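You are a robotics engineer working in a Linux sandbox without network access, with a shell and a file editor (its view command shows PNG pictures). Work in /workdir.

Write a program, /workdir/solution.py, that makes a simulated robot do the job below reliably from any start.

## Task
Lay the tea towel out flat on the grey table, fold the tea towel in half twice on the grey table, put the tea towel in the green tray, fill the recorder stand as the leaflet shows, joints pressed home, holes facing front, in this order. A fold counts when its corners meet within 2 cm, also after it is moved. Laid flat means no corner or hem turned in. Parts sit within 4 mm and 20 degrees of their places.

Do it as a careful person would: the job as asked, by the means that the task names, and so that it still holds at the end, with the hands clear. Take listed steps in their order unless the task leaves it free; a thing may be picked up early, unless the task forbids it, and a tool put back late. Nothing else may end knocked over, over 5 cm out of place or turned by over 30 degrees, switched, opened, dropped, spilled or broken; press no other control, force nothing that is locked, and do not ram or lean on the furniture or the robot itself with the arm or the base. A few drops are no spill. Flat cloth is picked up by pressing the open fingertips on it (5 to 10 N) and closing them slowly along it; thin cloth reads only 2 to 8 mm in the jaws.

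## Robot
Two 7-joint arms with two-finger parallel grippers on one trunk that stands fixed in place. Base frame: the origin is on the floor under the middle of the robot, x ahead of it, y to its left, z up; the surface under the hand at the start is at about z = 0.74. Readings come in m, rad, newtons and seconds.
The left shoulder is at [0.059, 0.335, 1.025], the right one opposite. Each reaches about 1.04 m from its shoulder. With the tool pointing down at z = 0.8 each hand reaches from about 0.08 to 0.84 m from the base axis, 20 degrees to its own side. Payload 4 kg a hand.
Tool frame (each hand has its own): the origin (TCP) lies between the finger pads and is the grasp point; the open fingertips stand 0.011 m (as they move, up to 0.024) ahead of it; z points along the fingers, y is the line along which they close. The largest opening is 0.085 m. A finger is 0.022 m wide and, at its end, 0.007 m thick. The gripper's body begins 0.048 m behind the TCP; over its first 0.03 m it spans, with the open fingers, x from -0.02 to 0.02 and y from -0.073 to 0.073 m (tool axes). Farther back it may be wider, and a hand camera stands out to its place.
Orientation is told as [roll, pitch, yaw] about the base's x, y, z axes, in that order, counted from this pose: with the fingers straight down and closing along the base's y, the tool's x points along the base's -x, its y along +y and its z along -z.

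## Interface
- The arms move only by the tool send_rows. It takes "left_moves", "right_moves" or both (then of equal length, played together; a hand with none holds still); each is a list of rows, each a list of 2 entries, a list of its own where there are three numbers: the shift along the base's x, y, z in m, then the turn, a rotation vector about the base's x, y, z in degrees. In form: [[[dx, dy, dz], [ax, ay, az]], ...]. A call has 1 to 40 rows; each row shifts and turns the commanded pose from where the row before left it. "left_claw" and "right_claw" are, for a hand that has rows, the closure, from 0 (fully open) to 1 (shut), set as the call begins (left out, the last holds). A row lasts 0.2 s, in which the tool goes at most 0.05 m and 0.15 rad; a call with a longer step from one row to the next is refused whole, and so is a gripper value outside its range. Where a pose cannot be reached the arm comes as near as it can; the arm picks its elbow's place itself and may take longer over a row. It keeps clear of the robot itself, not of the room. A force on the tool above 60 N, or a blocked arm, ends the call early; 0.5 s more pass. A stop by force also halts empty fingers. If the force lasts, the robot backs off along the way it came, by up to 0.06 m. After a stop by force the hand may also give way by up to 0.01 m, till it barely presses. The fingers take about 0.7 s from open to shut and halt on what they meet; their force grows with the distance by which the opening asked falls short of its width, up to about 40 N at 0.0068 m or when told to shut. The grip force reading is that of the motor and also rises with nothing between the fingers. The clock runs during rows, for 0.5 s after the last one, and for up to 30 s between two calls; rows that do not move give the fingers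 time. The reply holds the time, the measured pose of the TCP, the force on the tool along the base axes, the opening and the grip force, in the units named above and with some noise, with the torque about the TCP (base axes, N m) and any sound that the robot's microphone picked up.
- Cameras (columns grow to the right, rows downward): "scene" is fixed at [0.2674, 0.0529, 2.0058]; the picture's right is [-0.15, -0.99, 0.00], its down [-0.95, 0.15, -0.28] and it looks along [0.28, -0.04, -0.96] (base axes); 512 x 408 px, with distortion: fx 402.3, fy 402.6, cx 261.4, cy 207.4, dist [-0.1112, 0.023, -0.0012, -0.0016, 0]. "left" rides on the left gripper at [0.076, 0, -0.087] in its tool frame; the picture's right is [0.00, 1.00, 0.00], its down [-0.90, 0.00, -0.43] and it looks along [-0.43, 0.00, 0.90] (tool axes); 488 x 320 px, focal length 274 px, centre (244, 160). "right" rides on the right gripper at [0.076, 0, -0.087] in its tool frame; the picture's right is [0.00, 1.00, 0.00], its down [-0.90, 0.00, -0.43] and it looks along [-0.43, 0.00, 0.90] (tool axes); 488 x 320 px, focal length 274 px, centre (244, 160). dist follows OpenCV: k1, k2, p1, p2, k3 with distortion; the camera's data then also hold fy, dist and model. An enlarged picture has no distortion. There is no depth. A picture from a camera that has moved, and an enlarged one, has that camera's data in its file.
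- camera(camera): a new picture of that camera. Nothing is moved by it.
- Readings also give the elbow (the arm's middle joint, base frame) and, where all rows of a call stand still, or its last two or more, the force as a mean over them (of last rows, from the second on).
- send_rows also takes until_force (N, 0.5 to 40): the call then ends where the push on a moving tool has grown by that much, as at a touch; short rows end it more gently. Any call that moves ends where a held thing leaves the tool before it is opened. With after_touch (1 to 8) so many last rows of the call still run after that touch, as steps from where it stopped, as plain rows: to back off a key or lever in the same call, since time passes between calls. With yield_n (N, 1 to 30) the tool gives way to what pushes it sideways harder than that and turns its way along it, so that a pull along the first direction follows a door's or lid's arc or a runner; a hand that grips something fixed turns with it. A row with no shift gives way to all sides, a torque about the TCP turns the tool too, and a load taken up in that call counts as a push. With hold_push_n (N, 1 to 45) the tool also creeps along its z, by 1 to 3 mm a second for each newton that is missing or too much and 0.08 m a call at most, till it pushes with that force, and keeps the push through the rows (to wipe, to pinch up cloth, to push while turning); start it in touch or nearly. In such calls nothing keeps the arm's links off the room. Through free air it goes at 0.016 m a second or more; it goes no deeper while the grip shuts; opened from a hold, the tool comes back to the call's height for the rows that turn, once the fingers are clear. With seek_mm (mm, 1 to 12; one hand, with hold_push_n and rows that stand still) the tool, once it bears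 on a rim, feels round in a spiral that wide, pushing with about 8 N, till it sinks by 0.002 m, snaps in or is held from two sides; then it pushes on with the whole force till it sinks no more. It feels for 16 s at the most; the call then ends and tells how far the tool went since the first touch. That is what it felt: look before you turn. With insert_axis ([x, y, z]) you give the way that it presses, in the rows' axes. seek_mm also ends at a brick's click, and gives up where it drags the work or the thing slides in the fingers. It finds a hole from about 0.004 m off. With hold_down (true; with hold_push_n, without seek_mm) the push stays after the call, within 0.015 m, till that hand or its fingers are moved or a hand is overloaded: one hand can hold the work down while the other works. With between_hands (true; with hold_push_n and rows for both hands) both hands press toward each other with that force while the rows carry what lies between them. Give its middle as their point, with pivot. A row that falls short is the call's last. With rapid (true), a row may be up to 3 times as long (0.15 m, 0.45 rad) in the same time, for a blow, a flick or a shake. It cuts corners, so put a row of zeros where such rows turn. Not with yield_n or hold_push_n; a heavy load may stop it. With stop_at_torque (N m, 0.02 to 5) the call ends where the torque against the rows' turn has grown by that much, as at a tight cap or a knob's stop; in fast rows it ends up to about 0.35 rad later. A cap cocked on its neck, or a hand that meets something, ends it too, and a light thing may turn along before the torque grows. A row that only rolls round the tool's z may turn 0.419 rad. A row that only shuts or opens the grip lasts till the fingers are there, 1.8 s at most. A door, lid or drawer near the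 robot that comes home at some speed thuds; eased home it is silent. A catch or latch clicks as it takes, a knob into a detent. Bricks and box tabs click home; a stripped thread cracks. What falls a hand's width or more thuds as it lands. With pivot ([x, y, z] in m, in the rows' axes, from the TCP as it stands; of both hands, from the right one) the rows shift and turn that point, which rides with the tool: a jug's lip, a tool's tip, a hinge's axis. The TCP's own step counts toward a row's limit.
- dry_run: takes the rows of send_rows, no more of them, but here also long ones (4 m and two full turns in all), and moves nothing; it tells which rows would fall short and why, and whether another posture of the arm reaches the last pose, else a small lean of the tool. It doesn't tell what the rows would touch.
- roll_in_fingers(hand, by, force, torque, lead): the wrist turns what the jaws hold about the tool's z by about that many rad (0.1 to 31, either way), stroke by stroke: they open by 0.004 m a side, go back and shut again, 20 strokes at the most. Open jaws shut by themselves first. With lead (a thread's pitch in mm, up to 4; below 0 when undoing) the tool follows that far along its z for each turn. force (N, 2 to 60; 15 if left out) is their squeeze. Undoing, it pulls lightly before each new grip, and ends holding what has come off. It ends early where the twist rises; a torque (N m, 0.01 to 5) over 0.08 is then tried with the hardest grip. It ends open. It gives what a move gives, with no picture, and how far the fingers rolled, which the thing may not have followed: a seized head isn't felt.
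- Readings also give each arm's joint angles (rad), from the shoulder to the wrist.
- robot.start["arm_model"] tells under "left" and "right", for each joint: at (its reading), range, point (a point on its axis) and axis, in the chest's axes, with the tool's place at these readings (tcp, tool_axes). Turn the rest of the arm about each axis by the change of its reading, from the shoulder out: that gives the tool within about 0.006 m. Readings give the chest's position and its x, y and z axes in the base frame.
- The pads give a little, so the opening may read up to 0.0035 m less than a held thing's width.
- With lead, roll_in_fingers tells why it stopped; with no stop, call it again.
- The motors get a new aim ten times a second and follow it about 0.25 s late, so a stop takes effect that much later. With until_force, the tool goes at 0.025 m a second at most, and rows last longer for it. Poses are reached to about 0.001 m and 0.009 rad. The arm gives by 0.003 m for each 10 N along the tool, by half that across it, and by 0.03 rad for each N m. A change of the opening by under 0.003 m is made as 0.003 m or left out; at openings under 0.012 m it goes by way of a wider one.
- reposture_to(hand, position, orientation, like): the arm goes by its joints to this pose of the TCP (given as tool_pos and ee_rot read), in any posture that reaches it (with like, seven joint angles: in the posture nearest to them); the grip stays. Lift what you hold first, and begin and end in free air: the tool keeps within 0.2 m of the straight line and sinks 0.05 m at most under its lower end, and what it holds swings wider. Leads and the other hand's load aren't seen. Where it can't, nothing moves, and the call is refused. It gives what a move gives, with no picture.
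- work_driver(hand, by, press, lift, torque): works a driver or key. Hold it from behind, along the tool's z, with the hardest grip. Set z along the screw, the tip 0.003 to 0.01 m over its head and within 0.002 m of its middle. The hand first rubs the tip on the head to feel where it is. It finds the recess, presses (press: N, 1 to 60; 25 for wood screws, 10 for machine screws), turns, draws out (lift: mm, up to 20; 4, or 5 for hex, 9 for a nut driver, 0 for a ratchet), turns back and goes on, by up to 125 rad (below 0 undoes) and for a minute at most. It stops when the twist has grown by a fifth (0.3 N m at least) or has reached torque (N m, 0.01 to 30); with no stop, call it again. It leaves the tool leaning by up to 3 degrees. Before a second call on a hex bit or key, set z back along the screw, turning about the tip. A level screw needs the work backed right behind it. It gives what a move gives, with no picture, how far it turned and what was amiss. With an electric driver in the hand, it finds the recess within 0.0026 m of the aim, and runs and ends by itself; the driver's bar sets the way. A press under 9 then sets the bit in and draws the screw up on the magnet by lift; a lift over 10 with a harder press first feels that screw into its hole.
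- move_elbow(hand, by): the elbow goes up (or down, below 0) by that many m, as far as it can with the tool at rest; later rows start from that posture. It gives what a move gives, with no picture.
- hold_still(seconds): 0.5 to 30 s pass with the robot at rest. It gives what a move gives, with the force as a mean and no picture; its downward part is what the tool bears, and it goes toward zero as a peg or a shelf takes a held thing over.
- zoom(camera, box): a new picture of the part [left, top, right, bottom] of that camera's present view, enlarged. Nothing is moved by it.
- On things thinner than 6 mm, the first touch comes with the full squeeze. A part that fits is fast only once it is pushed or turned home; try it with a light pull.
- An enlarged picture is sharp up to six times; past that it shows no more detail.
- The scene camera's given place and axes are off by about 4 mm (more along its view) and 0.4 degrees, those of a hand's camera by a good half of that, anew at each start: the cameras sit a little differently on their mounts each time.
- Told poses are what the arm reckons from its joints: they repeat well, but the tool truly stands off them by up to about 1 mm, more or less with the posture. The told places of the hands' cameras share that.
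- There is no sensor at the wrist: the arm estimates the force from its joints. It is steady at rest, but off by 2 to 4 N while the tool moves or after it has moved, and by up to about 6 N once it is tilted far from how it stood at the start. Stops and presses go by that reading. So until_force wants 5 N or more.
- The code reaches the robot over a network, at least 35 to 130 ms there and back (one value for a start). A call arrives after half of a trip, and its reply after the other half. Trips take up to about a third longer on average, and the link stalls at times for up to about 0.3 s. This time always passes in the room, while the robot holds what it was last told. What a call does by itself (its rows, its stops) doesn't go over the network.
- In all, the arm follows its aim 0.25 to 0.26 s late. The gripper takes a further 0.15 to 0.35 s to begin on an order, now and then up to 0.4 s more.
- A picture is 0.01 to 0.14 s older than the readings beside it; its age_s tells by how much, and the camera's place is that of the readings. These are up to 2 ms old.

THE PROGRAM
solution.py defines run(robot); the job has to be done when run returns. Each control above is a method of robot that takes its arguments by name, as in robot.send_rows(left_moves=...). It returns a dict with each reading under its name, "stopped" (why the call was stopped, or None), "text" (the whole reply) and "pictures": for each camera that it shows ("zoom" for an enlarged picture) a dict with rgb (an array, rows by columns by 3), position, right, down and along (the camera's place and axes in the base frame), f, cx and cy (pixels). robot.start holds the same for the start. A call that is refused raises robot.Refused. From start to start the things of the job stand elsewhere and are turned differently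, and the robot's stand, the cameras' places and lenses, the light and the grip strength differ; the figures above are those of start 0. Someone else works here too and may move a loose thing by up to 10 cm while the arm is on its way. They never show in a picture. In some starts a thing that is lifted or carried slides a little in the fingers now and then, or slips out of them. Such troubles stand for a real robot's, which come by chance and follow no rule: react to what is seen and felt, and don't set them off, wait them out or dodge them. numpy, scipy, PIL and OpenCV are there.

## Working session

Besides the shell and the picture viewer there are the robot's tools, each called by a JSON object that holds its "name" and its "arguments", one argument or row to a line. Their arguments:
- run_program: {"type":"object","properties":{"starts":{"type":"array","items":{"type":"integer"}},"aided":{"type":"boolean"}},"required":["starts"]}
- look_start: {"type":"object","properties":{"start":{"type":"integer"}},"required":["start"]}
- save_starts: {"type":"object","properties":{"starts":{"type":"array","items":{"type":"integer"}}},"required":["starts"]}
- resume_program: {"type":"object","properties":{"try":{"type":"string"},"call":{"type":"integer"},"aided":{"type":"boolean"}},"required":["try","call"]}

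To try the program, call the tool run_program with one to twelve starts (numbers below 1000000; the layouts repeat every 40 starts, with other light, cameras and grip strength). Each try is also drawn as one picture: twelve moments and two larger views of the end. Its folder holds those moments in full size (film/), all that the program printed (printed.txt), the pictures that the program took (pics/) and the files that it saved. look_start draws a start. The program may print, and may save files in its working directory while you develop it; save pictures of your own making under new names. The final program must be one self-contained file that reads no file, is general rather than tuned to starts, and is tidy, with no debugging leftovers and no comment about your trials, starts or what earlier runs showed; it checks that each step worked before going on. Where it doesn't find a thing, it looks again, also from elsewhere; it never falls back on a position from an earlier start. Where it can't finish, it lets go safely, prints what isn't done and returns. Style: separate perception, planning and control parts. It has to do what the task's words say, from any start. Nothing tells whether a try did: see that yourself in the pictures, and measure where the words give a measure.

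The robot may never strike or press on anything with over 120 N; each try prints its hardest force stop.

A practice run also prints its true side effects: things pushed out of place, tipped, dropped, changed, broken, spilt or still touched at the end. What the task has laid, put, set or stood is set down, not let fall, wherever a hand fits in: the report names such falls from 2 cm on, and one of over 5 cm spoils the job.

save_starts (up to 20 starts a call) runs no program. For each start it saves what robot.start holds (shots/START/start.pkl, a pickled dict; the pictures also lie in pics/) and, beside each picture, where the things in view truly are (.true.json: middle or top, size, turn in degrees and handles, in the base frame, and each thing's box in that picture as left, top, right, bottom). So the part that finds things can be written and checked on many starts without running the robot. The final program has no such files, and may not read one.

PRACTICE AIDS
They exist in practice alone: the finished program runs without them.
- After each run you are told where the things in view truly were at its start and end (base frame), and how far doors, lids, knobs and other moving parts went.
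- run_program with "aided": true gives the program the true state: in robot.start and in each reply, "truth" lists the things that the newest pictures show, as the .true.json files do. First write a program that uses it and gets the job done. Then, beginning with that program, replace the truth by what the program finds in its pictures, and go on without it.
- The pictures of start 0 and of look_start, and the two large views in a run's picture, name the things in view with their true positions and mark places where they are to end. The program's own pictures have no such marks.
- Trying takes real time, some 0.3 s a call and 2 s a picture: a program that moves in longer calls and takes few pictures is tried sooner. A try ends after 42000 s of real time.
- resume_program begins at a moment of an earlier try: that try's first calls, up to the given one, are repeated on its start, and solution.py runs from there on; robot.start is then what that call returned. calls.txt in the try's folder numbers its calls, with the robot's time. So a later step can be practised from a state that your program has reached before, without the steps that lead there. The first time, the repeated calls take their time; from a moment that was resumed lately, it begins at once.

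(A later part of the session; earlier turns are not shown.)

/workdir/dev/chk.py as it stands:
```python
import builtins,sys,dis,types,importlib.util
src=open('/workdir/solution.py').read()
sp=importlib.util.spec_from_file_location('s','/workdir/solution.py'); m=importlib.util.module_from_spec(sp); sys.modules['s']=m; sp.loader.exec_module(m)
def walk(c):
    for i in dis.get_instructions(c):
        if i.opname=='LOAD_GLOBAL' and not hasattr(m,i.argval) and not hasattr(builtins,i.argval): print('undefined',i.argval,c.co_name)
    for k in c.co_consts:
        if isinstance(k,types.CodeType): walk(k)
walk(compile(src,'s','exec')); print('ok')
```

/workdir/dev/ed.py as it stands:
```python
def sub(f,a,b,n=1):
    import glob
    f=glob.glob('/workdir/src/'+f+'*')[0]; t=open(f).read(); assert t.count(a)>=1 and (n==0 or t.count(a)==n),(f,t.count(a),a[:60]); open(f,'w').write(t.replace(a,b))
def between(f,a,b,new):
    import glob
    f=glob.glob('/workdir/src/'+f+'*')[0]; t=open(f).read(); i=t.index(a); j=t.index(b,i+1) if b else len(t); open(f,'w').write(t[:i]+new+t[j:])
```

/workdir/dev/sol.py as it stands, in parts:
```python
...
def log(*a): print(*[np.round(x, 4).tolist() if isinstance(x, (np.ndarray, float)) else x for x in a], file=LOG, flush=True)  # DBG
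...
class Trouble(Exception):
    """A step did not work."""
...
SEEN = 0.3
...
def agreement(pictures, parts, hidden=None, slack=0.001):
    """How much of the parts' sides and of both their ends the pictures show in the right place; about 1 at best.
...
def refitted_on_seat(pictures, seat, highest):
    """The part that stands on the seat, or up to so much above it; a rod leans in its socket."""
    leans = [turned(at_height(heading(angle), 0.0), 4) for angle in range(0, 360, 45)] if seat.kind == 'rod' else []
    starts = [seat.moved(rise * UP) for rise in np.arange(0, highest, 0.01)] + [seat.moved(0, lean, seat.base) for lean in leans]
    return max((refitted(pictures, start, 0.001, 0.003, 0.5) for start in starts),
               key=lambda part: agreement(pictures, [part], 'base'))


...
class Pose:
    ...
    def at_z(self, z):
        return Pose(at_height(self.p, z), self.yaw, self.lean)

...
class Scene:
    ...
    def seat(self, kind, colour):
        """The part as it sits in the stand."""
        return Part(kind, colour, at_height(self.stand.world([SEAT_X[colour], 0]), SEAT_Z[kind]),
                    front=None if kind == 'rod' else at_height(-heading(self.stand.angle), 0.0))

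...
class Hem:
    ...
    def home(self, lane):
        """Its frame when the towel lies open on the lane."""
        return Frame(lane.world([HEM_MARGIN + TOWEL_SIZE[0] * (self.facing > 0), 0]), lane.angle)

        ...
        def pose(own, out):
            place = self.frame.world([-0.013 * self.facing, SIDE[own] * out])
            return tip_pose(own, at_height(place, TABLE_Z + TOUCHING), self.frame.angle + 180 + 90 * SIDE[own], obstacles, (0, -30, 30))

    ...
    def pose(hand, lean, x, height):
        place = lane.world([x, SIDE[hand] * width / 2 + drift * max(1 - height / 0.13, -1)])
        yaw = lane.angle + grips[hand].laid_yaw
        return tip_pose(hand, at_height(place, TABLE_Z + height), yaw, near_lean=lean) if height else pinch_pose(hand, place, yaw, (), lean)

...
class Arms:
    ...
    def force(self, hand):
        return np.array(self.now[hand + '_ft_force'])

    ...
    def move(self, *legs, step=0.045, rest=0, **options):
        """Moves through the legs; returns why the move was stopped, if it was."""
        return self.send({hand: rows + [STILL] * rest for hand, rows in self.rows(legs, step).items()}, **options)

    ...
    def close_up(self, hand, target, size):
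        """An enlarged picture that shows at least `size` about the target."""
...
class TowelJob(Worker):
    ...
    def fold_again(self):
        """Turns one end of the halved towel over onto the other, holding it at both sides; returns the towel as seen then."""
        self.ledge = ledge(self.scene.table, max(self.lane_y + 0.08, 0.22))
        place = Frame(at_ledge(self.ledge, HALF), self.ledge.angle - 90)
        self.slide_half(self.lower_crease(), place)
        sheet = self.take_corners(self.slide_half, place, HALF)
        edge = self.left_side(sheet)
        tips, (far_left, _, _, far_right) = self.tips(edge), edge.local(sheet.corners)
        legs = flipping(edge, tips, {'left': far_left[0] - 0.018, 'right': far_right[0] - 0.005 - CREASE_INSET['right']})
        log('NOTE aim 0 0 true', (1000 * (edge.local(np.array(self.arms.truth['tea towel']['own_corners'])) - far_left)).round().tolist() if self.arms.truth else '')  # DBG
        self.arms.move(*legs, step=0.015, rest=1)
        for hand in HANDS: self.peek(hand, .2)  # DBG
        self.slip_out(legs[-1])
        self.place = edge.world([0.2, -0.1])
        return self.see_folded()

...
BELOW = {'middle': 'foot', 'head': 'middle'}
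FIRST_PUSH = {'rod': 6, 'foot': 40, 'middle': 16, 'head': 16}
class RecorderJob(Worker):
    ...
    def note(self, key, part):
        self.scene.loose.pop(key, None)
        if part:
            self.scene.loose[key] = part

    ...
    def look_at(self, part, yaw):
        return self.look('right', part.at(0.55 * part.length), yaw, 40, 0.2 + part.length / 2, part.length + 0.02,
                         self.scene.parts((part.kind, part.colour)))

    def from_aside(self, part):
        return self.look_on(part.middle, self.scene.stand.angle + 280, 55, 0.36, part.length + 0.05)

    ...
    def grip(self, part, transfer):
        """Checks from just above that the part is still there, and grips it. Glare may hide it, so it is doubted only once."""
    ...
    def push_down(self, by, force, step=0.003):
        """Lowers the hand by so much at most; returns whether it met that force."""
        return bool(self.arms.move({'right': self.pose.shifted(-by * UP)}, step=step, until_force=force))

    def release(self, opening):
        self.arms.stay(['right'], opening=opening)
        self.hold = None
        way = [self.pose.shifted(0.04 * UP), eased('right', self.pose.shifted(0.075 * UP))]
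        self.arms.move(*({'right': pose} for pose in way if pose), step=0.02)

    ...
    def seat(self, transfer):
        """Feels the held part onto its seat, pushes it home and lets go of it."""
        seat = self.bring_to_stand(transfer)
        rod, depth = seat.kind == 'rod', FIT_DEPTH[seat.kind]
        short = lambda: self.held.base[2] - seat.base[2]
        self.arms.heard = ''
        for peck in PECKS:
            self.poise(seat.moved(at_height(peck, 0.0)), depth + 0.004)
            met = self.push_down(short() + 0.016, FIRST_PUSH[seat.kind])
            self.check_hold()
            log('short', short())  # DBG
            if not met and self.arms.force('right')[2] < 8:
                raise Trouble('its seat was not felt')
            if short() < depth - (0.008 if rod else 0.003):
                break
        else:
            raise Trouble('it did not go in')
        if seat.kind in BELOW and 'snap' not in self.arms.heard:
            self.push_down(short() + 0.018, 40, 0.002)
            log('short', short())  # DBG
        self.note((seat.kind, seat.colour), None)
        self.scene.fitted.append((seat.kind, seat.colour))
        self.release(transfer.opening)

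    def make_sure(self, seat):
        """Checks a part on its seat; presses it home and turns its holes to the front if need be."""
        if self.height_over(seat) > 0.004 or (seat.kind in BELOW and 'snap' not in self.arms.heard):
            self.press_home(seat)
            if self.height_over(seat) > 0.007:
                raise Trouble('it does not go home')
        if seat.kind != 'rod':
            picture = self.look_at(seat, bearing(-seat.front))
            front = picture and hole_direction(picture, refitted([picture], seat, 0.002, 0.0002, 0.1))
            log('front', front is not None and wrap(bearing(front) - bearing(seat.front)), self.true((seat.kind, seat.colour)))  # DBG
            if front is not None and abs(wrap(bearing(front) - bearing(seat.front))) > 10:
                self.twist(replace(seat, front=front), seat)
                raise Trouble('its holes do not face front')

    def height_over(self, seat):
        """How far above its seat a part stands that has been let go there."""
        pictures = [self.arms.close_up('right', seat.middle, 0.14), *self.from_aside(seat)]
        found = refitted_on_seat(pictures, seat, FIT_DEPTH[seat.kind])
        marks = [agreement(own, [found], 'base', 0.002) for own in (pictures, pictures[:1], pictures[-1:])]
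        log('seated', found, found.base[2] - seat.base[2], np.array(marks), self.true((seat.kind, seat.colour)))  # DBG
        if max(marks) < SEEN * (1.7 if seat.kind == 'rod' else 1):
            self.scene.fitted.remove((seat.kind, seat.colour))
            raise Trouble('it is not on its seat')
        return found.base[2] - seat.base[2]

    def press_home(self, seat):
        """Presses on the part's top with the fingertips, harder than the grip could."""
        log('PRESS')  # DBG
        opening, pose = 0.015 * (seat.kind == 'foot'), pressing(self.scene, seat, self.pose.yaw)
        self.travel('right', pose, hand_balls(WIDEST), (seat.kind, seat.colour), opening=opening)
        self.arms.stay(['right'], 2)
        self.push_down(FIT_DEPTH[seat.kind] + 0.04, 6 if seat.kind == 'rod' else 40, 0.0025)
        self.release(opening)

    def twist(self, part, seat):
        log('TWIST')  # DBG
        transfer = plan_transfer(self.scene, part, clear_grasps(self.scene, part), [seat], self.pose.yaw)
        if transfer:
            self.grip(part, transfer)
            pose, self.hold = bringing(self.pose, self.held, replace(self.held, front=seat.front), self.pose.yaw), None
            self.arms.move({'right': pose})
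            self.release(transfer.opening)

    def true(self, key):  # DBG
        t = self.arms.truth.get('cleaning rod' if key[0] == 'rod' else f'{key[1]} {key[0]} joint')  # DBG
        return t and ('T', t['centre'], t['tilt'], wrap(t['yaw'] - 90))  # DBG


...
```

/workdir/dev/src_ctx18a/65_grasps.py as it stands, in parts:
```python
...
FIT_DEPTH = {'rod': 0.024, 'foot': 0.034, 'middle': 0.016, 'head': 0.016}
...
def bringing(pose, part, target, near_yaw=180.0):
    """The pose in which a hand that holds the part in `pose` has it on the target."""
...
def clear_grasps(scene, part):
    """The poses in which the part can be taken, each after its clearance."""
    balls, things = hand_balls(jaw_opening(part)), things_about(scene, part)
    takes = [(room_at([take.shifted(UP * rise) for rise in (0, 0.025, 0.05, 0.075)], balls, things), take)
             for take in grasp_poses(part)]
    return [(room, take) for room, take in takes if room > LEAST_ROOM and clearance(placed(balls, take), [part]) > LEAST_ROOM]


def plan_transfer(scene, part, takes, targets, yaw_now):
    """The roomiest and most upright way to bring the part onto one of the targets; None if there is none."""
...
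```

```bash
cd /workdir && python - <<'E'
import sys; sys.path.insert(0,'dev')
from ed import *
sub('80',"far_left[0] - 0.018","far_left[0] - 0.017")
sub('90','''            met = self.push_down(short() + 0.016, FIRST_PUSH[seat.kind])
''','''            in_line, met = self.pose, self.push_down(short() + 0.016, FIRST_PUSH[seat.kind])
''')
between('90',"        if seat.kind in BELOW and 'snap' not in self.arms.heard:\n            self.push_down","        if seat.kind != 'rod':",'''        self.push_home(seat, in_line)
        self.note((seat.kind, seat.colour), None)
        self.scene.fitted.append((seat.kind, seat.colour))
        self.release(transfer.opening)

    def yet_to_snap(self, seat):
        return seat.kind in BELOW and 'snap' not in self.arms.heard

    def push_home(self, seat, in_line):
        """Pushes a held joint down till it snaps in; the hand gives sideways, and is steered back in line."""
        for by in (0.022, 0.01, 0.01):
            if self.yet_to_snap(seat) and self.arms.force('right')[2] < 34:
                self.arms.move({'right': in_line.at_z(self.pose.p[2] - by)}, step=0.002, until_force=40)

    def make_sure(self, seat):
        """Checks a part on its seat; presses it home and turns its holes to the front if need be."""
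        if 'snap' not in self.arms.heard and (self.height_over(seat) > 0.004 or self.yet_to_snap(seat)):
            self.press_home(seat)
            if self.yet_to_snap(seat):
                self.twist(seat, seat)
            if 'snap' not in self.arms.heard and self.height_over(seat) > 0.007:
                raise Trouble('it does not go home')
''')
between('90',"    def height_over(","    def press_home(",'''    def height_over(self, seat):
        """How far above its seat a part stands that has been let go there."""
        pictures = [self.arms.close_up('right', seat.middle, 0.14), *self.from_aside(seat)]
        for turn in (0, 50, None):
            found = refitted_on_seat(pictures, seat, FIT_DEPTH[seat.kind])
            marks = [agreement(own, [found], 'base', 0.002) for own in (pictures, pictures[:1], pictures[-1:])]
            log('seated', found, found.base[2] - seat.base[2], np.array(marks), self.true((seat.kind, seat.colour)))  # DBG
            if max(marks) > SEEN * (1.7 if seat.kind == 'rod' else 1):
                return found.base[2] - seat.base[2]
            if turn is not None:
                pictures += filter(None, [self.look_at(seat, self.scene.stand.angle - 20 - turn)])
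        self.scene.fitted.remove((seat.kind, seat.colour))
        raise Trouble('it is not on its seat')

''')
between('90',"    def twist(","    def true(",'''    def twist(self, part, seat):
        """Grips a part on its seat, which sets it straight, turns it to the front and pushes it home."""
        log('TWIST')  # DBG
        transfer = plan_transfer(self.scene, part, clear_grasps(self.scene, part), [seat], self.pose.yaw)
        if transfer:
            self.grip(part, transfer)
            pose, self.hold = bringing(self.pose, self.held, replace(self.held, front=seat.front), self.pose.yaw), None
            self.arms.move({'right': pose})
            self.push_home(seat, pose)
            self.release(transfer.opening)

''')
E
cat src/65_grasps.py; python dev/build.py dev && python dev/chk.py; dev/b.sh x3
```

```text
GRIP_HEIGHT = {'rod': 0.195, 'foot': 0.052, 'middle': 0.137, 'head': 0.098}
LYING_GRIP_HEIGHTS = {'rod': [0.192, 0.14, 0.09, 0.04], 'foot': [0.047, 0.03, 0.016], 'middle': [0.11, 0.08, 0.05], 'head': [0.065, 0.088, 0.04]}
FIT_DEPTH = {'rod': 0.024, 'foot': 0.034, 'middle': 0.016, 'head': 0.016}
TIP_AHEAD = 0.024
MOST_LEAN = 52
LEAST_ROOM, AMPLE_ROOM = 0.002, 0.014


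@dataclass(eq=False)
class Transfer:
    """The hand's poses for taking a part and for setting it on its target."""
    take: Pose
    put: Pose
    opening: float
    target: Part
    room: float
    seats: bool = False


def carried(part, start, end):
    """Where a held part is once the hand has gone from one pose to another."""
    return part.moved(end.p - start.p, end.axes @ start.axes.T, start.p)


def bringing(pose, part, target, near_yaw=180.0):
    """The pose in which a hand that holds the part in `pose` has it on the target."""
    if part.front is None or target.front is None:
        turn = Rotation.align_vectors([target.axis], [part.axis])[0].as_matrix()
    else:
        turn = target.axes @ part.axes.T
    return Pose.of(target.base + turn @ (pose.p - part.base), turn @ pose.axes, near_yaw)


def loaded_balls(pose, part):
    """The hand's balls with those of the part that it holds."""
    heights = np.linspace(0.005, part.length - 0.005, 14)
    return np.vstack([hand_balls(0.03), np.column_stack([pose.local(part.at(heights)), part.radius(heights)])])


def grasp_poses(part):
    """Poses whose jaws close across the part."""
    if part.upright:
        heights, yaws, leans = [GRIP_HEIGHT[part.kind]], range(0, 360, 10), (0, -6, 6, -12, 12, -20, 20, -30, 30, -42, 42)
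    else:
        part = replace(part, front=None)
        heights, yaws, leans = LYING_GRIP_HEIGHTS[part.kind], (-10, 0, 10, 170, 180, 190), range(-120, 121, 10)
    for height, yaw, lean in itertools.product(heights, yaws, leans):
        axes = part.axes @ Pose(np.zeros(3), yaw, heading(yaw) * lean).axes
        depth = 0.019
        if not part.upright:
            corner = 0.011 * abs(axes[2, 0]) + (part.radius(height) + 0.015) * abs(axes[2, 1])
            depth = (axis_height(part, height) - 0.0015 - corner) / max(-axes[2, 2], 1e-6)
        if depth > (-0.005 if part.kind == 'rod' and height > 0.18 and yaw % 180 == 0 else 0.001) and axes[2, 2] < -0.5:
            for depth in (depth, 0.003) if not part.upright and lean in (-90, 90) and depth > 0.006 else (depth,):
                yield unwound('right', Pose.of(part.at(height), axes).backed(TIP_AHEAD - min(depth, 0.019)))


def axis_height(part, along):
    """How high the axis of a lying part is above the table."""
    radii = PROFILES[part.kind][1]
    return np.interp(along, (0, 0.176), radii[[0, -1]]) if part.kind == 'rod' else radii.max()


def hover_pose(transfer):
    """Above the target and a little aside, so that the camera sees both it and the part in the hand."""
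    put = transfer.put
    return put.shifted(UP * (FIT_DEPTH[transfer.target.kind] + 0.04)).shifted(-0.022 * unit(put.axes[:2, 0]))


def pressing(scene, seat, yaw_now):
    """A pose with the fingertips above a part that stands too high on its seat."""
    for yaw in sorted(range(60, 301, 20), key=lambda yaw: abs(yaw - yaw_now)):
        pose = tip_pose('right', seat.top, yaw, scene.obstacles((seat.kind, seat.colour)), (0, -30, 30))
        if pose:
            return tip_pose('right', seat.top + (FIT_DEPTH[seat.kind] + 0.012) * UP, yaw, ways=(0, -30, 30))
    raise Trouble('there is no room to press it home')


def jaw_opening(part):
    return 2 * PROFILES[part.kind][1].max() + (0.014 if part.upright else 0.008)


def things_about(scene, part):
    """The two walls, and then what is near the part or reaches up to the arm."""
    things, places = scene.obstacles(but=(part.kind, part.colour)), np.array([part.base, part.top, part.base + 0.7 * UP])
    return things[:2] + [thing for thing in things[2:] if (thing.distance(places) < [0.25, 0.25, 0.6]).any()]


def room_at(poses, balls, things):
    """The hand's clearance in the poses, as far as more of it matters; below zero if the arm cannot get there."""
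    if length(poses[0].lean) > MOST_LEAN or not (in_reach('right', poses[0]) and in_reach('right', poses[-1])) \
            or clearance(np.array([[*poses[0].backed(WRIST_TO_TCP + 0.04).p, 0.095]]), things[:2]) < 0 \
            or clearance(forearm_balls('right', poses[0], 0.08), things[2:]) < 0.012:
        return -1.0
    balls = np.concatenate([placed(balls, pose) for pose in poses])
    return min(clearance(balls, things), AMPLE_ROOM) if min(balls[:, 2] - balls[:, 3]) > TABLE_Z - 0.006 else -1.0


def plan_putting(scene, part, take, targets):
    """The best way to set a part, held in the pose `take`, on one of the targets; None if there is none."""
    options, balls = [], hand_balls(jaw_opening(part))
    for target in targets:
        first, things = bringing(take, part, target), things_about(scene, target)
        for spin in range(0, 360, 20) if target.upright and (part.front is None or target.front is None) else (0,):
            turn = turned(UP, spin)
            put = unwound('right', Pose.of(target.base + turn @ (first.p - target.base), turn @ first.axes))
            transfer = Transfer(take, put, jaw_opening(part), target, 0.0)
            transfer.room = room_at([put.shifted(-0.005 * UP), put.shifted(0.02 * UP), hover_pose(transfer)], balls, things)
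            if transfer.room > LEAST_ROOM:
                options.append(transfer)
    return max(options, key=lambda option: option.room - 0.00001 * option.put.turn_to(take), default=None)


def clear_grasps(scene, part):
    """The poses in which the part can be taken, each after its clearance."""
    balls, things = hand_balls(jaw_opening(part)), things_about(scene, part)
    takes = [(room_at([take.shifted(UP * rise) for rise in (0, 0.025, 0.05, 0.075)], balls, things), take)
             for take in grasp_poses(part)]
    return [(room, take) for room, take in takes if room > LEAST_ROOM and clearance(placed(balls, take), [part]) > LEAST_ROOM]


def plan_transfer(scene, part, takes, targets, yaw_now):
    """The roomiest and most upright way to bring the part onto one of the targets; None if there is none."""
    def cost(take, put):
        looks_away = part.upright and put.axes[2, 0] < -0.25
        return 0.0002 * max(length(take.lean), length(put.lean)) + 0.00001 * abs(take.yaw - yaw_now) + 0.003 * looks_away

    best_mark, best = -np.inf, None
    for room, take in sorted(takes, key=lambda option: cost(option[1], option[1]) - option[0]):
        if room - cost(take, take) <= best_mark + 0.001:
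            break
        transfer = plan_putting(scene, part, take, targets)
        if transfer and min(room, transfer.room) - cost(take, transfer.put) > best_mark:
            best = replace(transfer, room=min(room, transfer.room))
            best_mark = best.room - cost(take, best.put)
    return best


def free_spots(scene, part, lying=False):
    """The part stood or laid on open places of the table, where it can be taken anew."""
    places = Grid(scene.table, TABLE_SIZE - 0.16, 0.03).points.reshape(-1, 2)
    places = places[np.abs(np.linalg.norm(places - SHOULDER['right'][:2], axis=1) - 0.53) < 0.13]
    room = np.array([thing.distance(at_height(places, TABLE_Z + 0.01)) for thing in scene.obstacles((part.kind, part.colour))])
    room = np.minimum(room[:2].min(0) - 0.13, room[2:].min(0))
    order = np.argsort(0.2 * np.linalg.norm(places - SHOULDER['right'][:2], axis=1) - np.minimum(room, 0.13))
    spots = [places[i] for i in order[:12:3] if room[i] > 0.04]
    if not lying:
        return [Part(part.kind, part.colour, at_height(place, TABLE_Z)) for place in spots]
    axes = [at_height(heading(angle), 0.0) for angle in range(15, 360, 30)]
    return [Part(part.kind, part.colour, at_height(place, TABLE_Z + PROFILES[part.kind][1].max()) - axis * part.length / 2, axis)
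            for place in spots[:2] for axis in axes]


def plan_next_move(scene, part, yaw_now, to_seat=True):
    """The transfer onto the part's seat; else one that stands it up; else one that lays it where it is easier to take."""
    takes, rod = clear_grasps(scene, part), part.kind == 'rod'
    seat = [scene.seat(part.kind, part.colour)] if to_seat else []
    if rod or (part.upright and part.front is not None):
        transfer = plan_transfer(scene, part, takes, seat, yaw_now)
        if transfer:
            return replace(transfer, seats=True)
    goals = seat if rod else free_spots(scene, part)
    transfer = plan_transfer(scene, part, takes, goals, yaw_now)
    if part.upright or not takes or (transfer and transfer.room > 0.6 * max(room for room, _ in takes)):
        return transfer
    for spot in free_spots(scene, part, lying=True):
        laying = plan_transfer(scene, part, takes, [spot], yaw_now)
        if laying and laying.room > 0.6 * max(room for room, _ in takes):
            onward = plan_transfer(scene, spot, clear_grasps(scene, spot), goals[:2], yaw_now)
            if onward and onward.room > 0.008:
                return laying
    return transfer
ok
```

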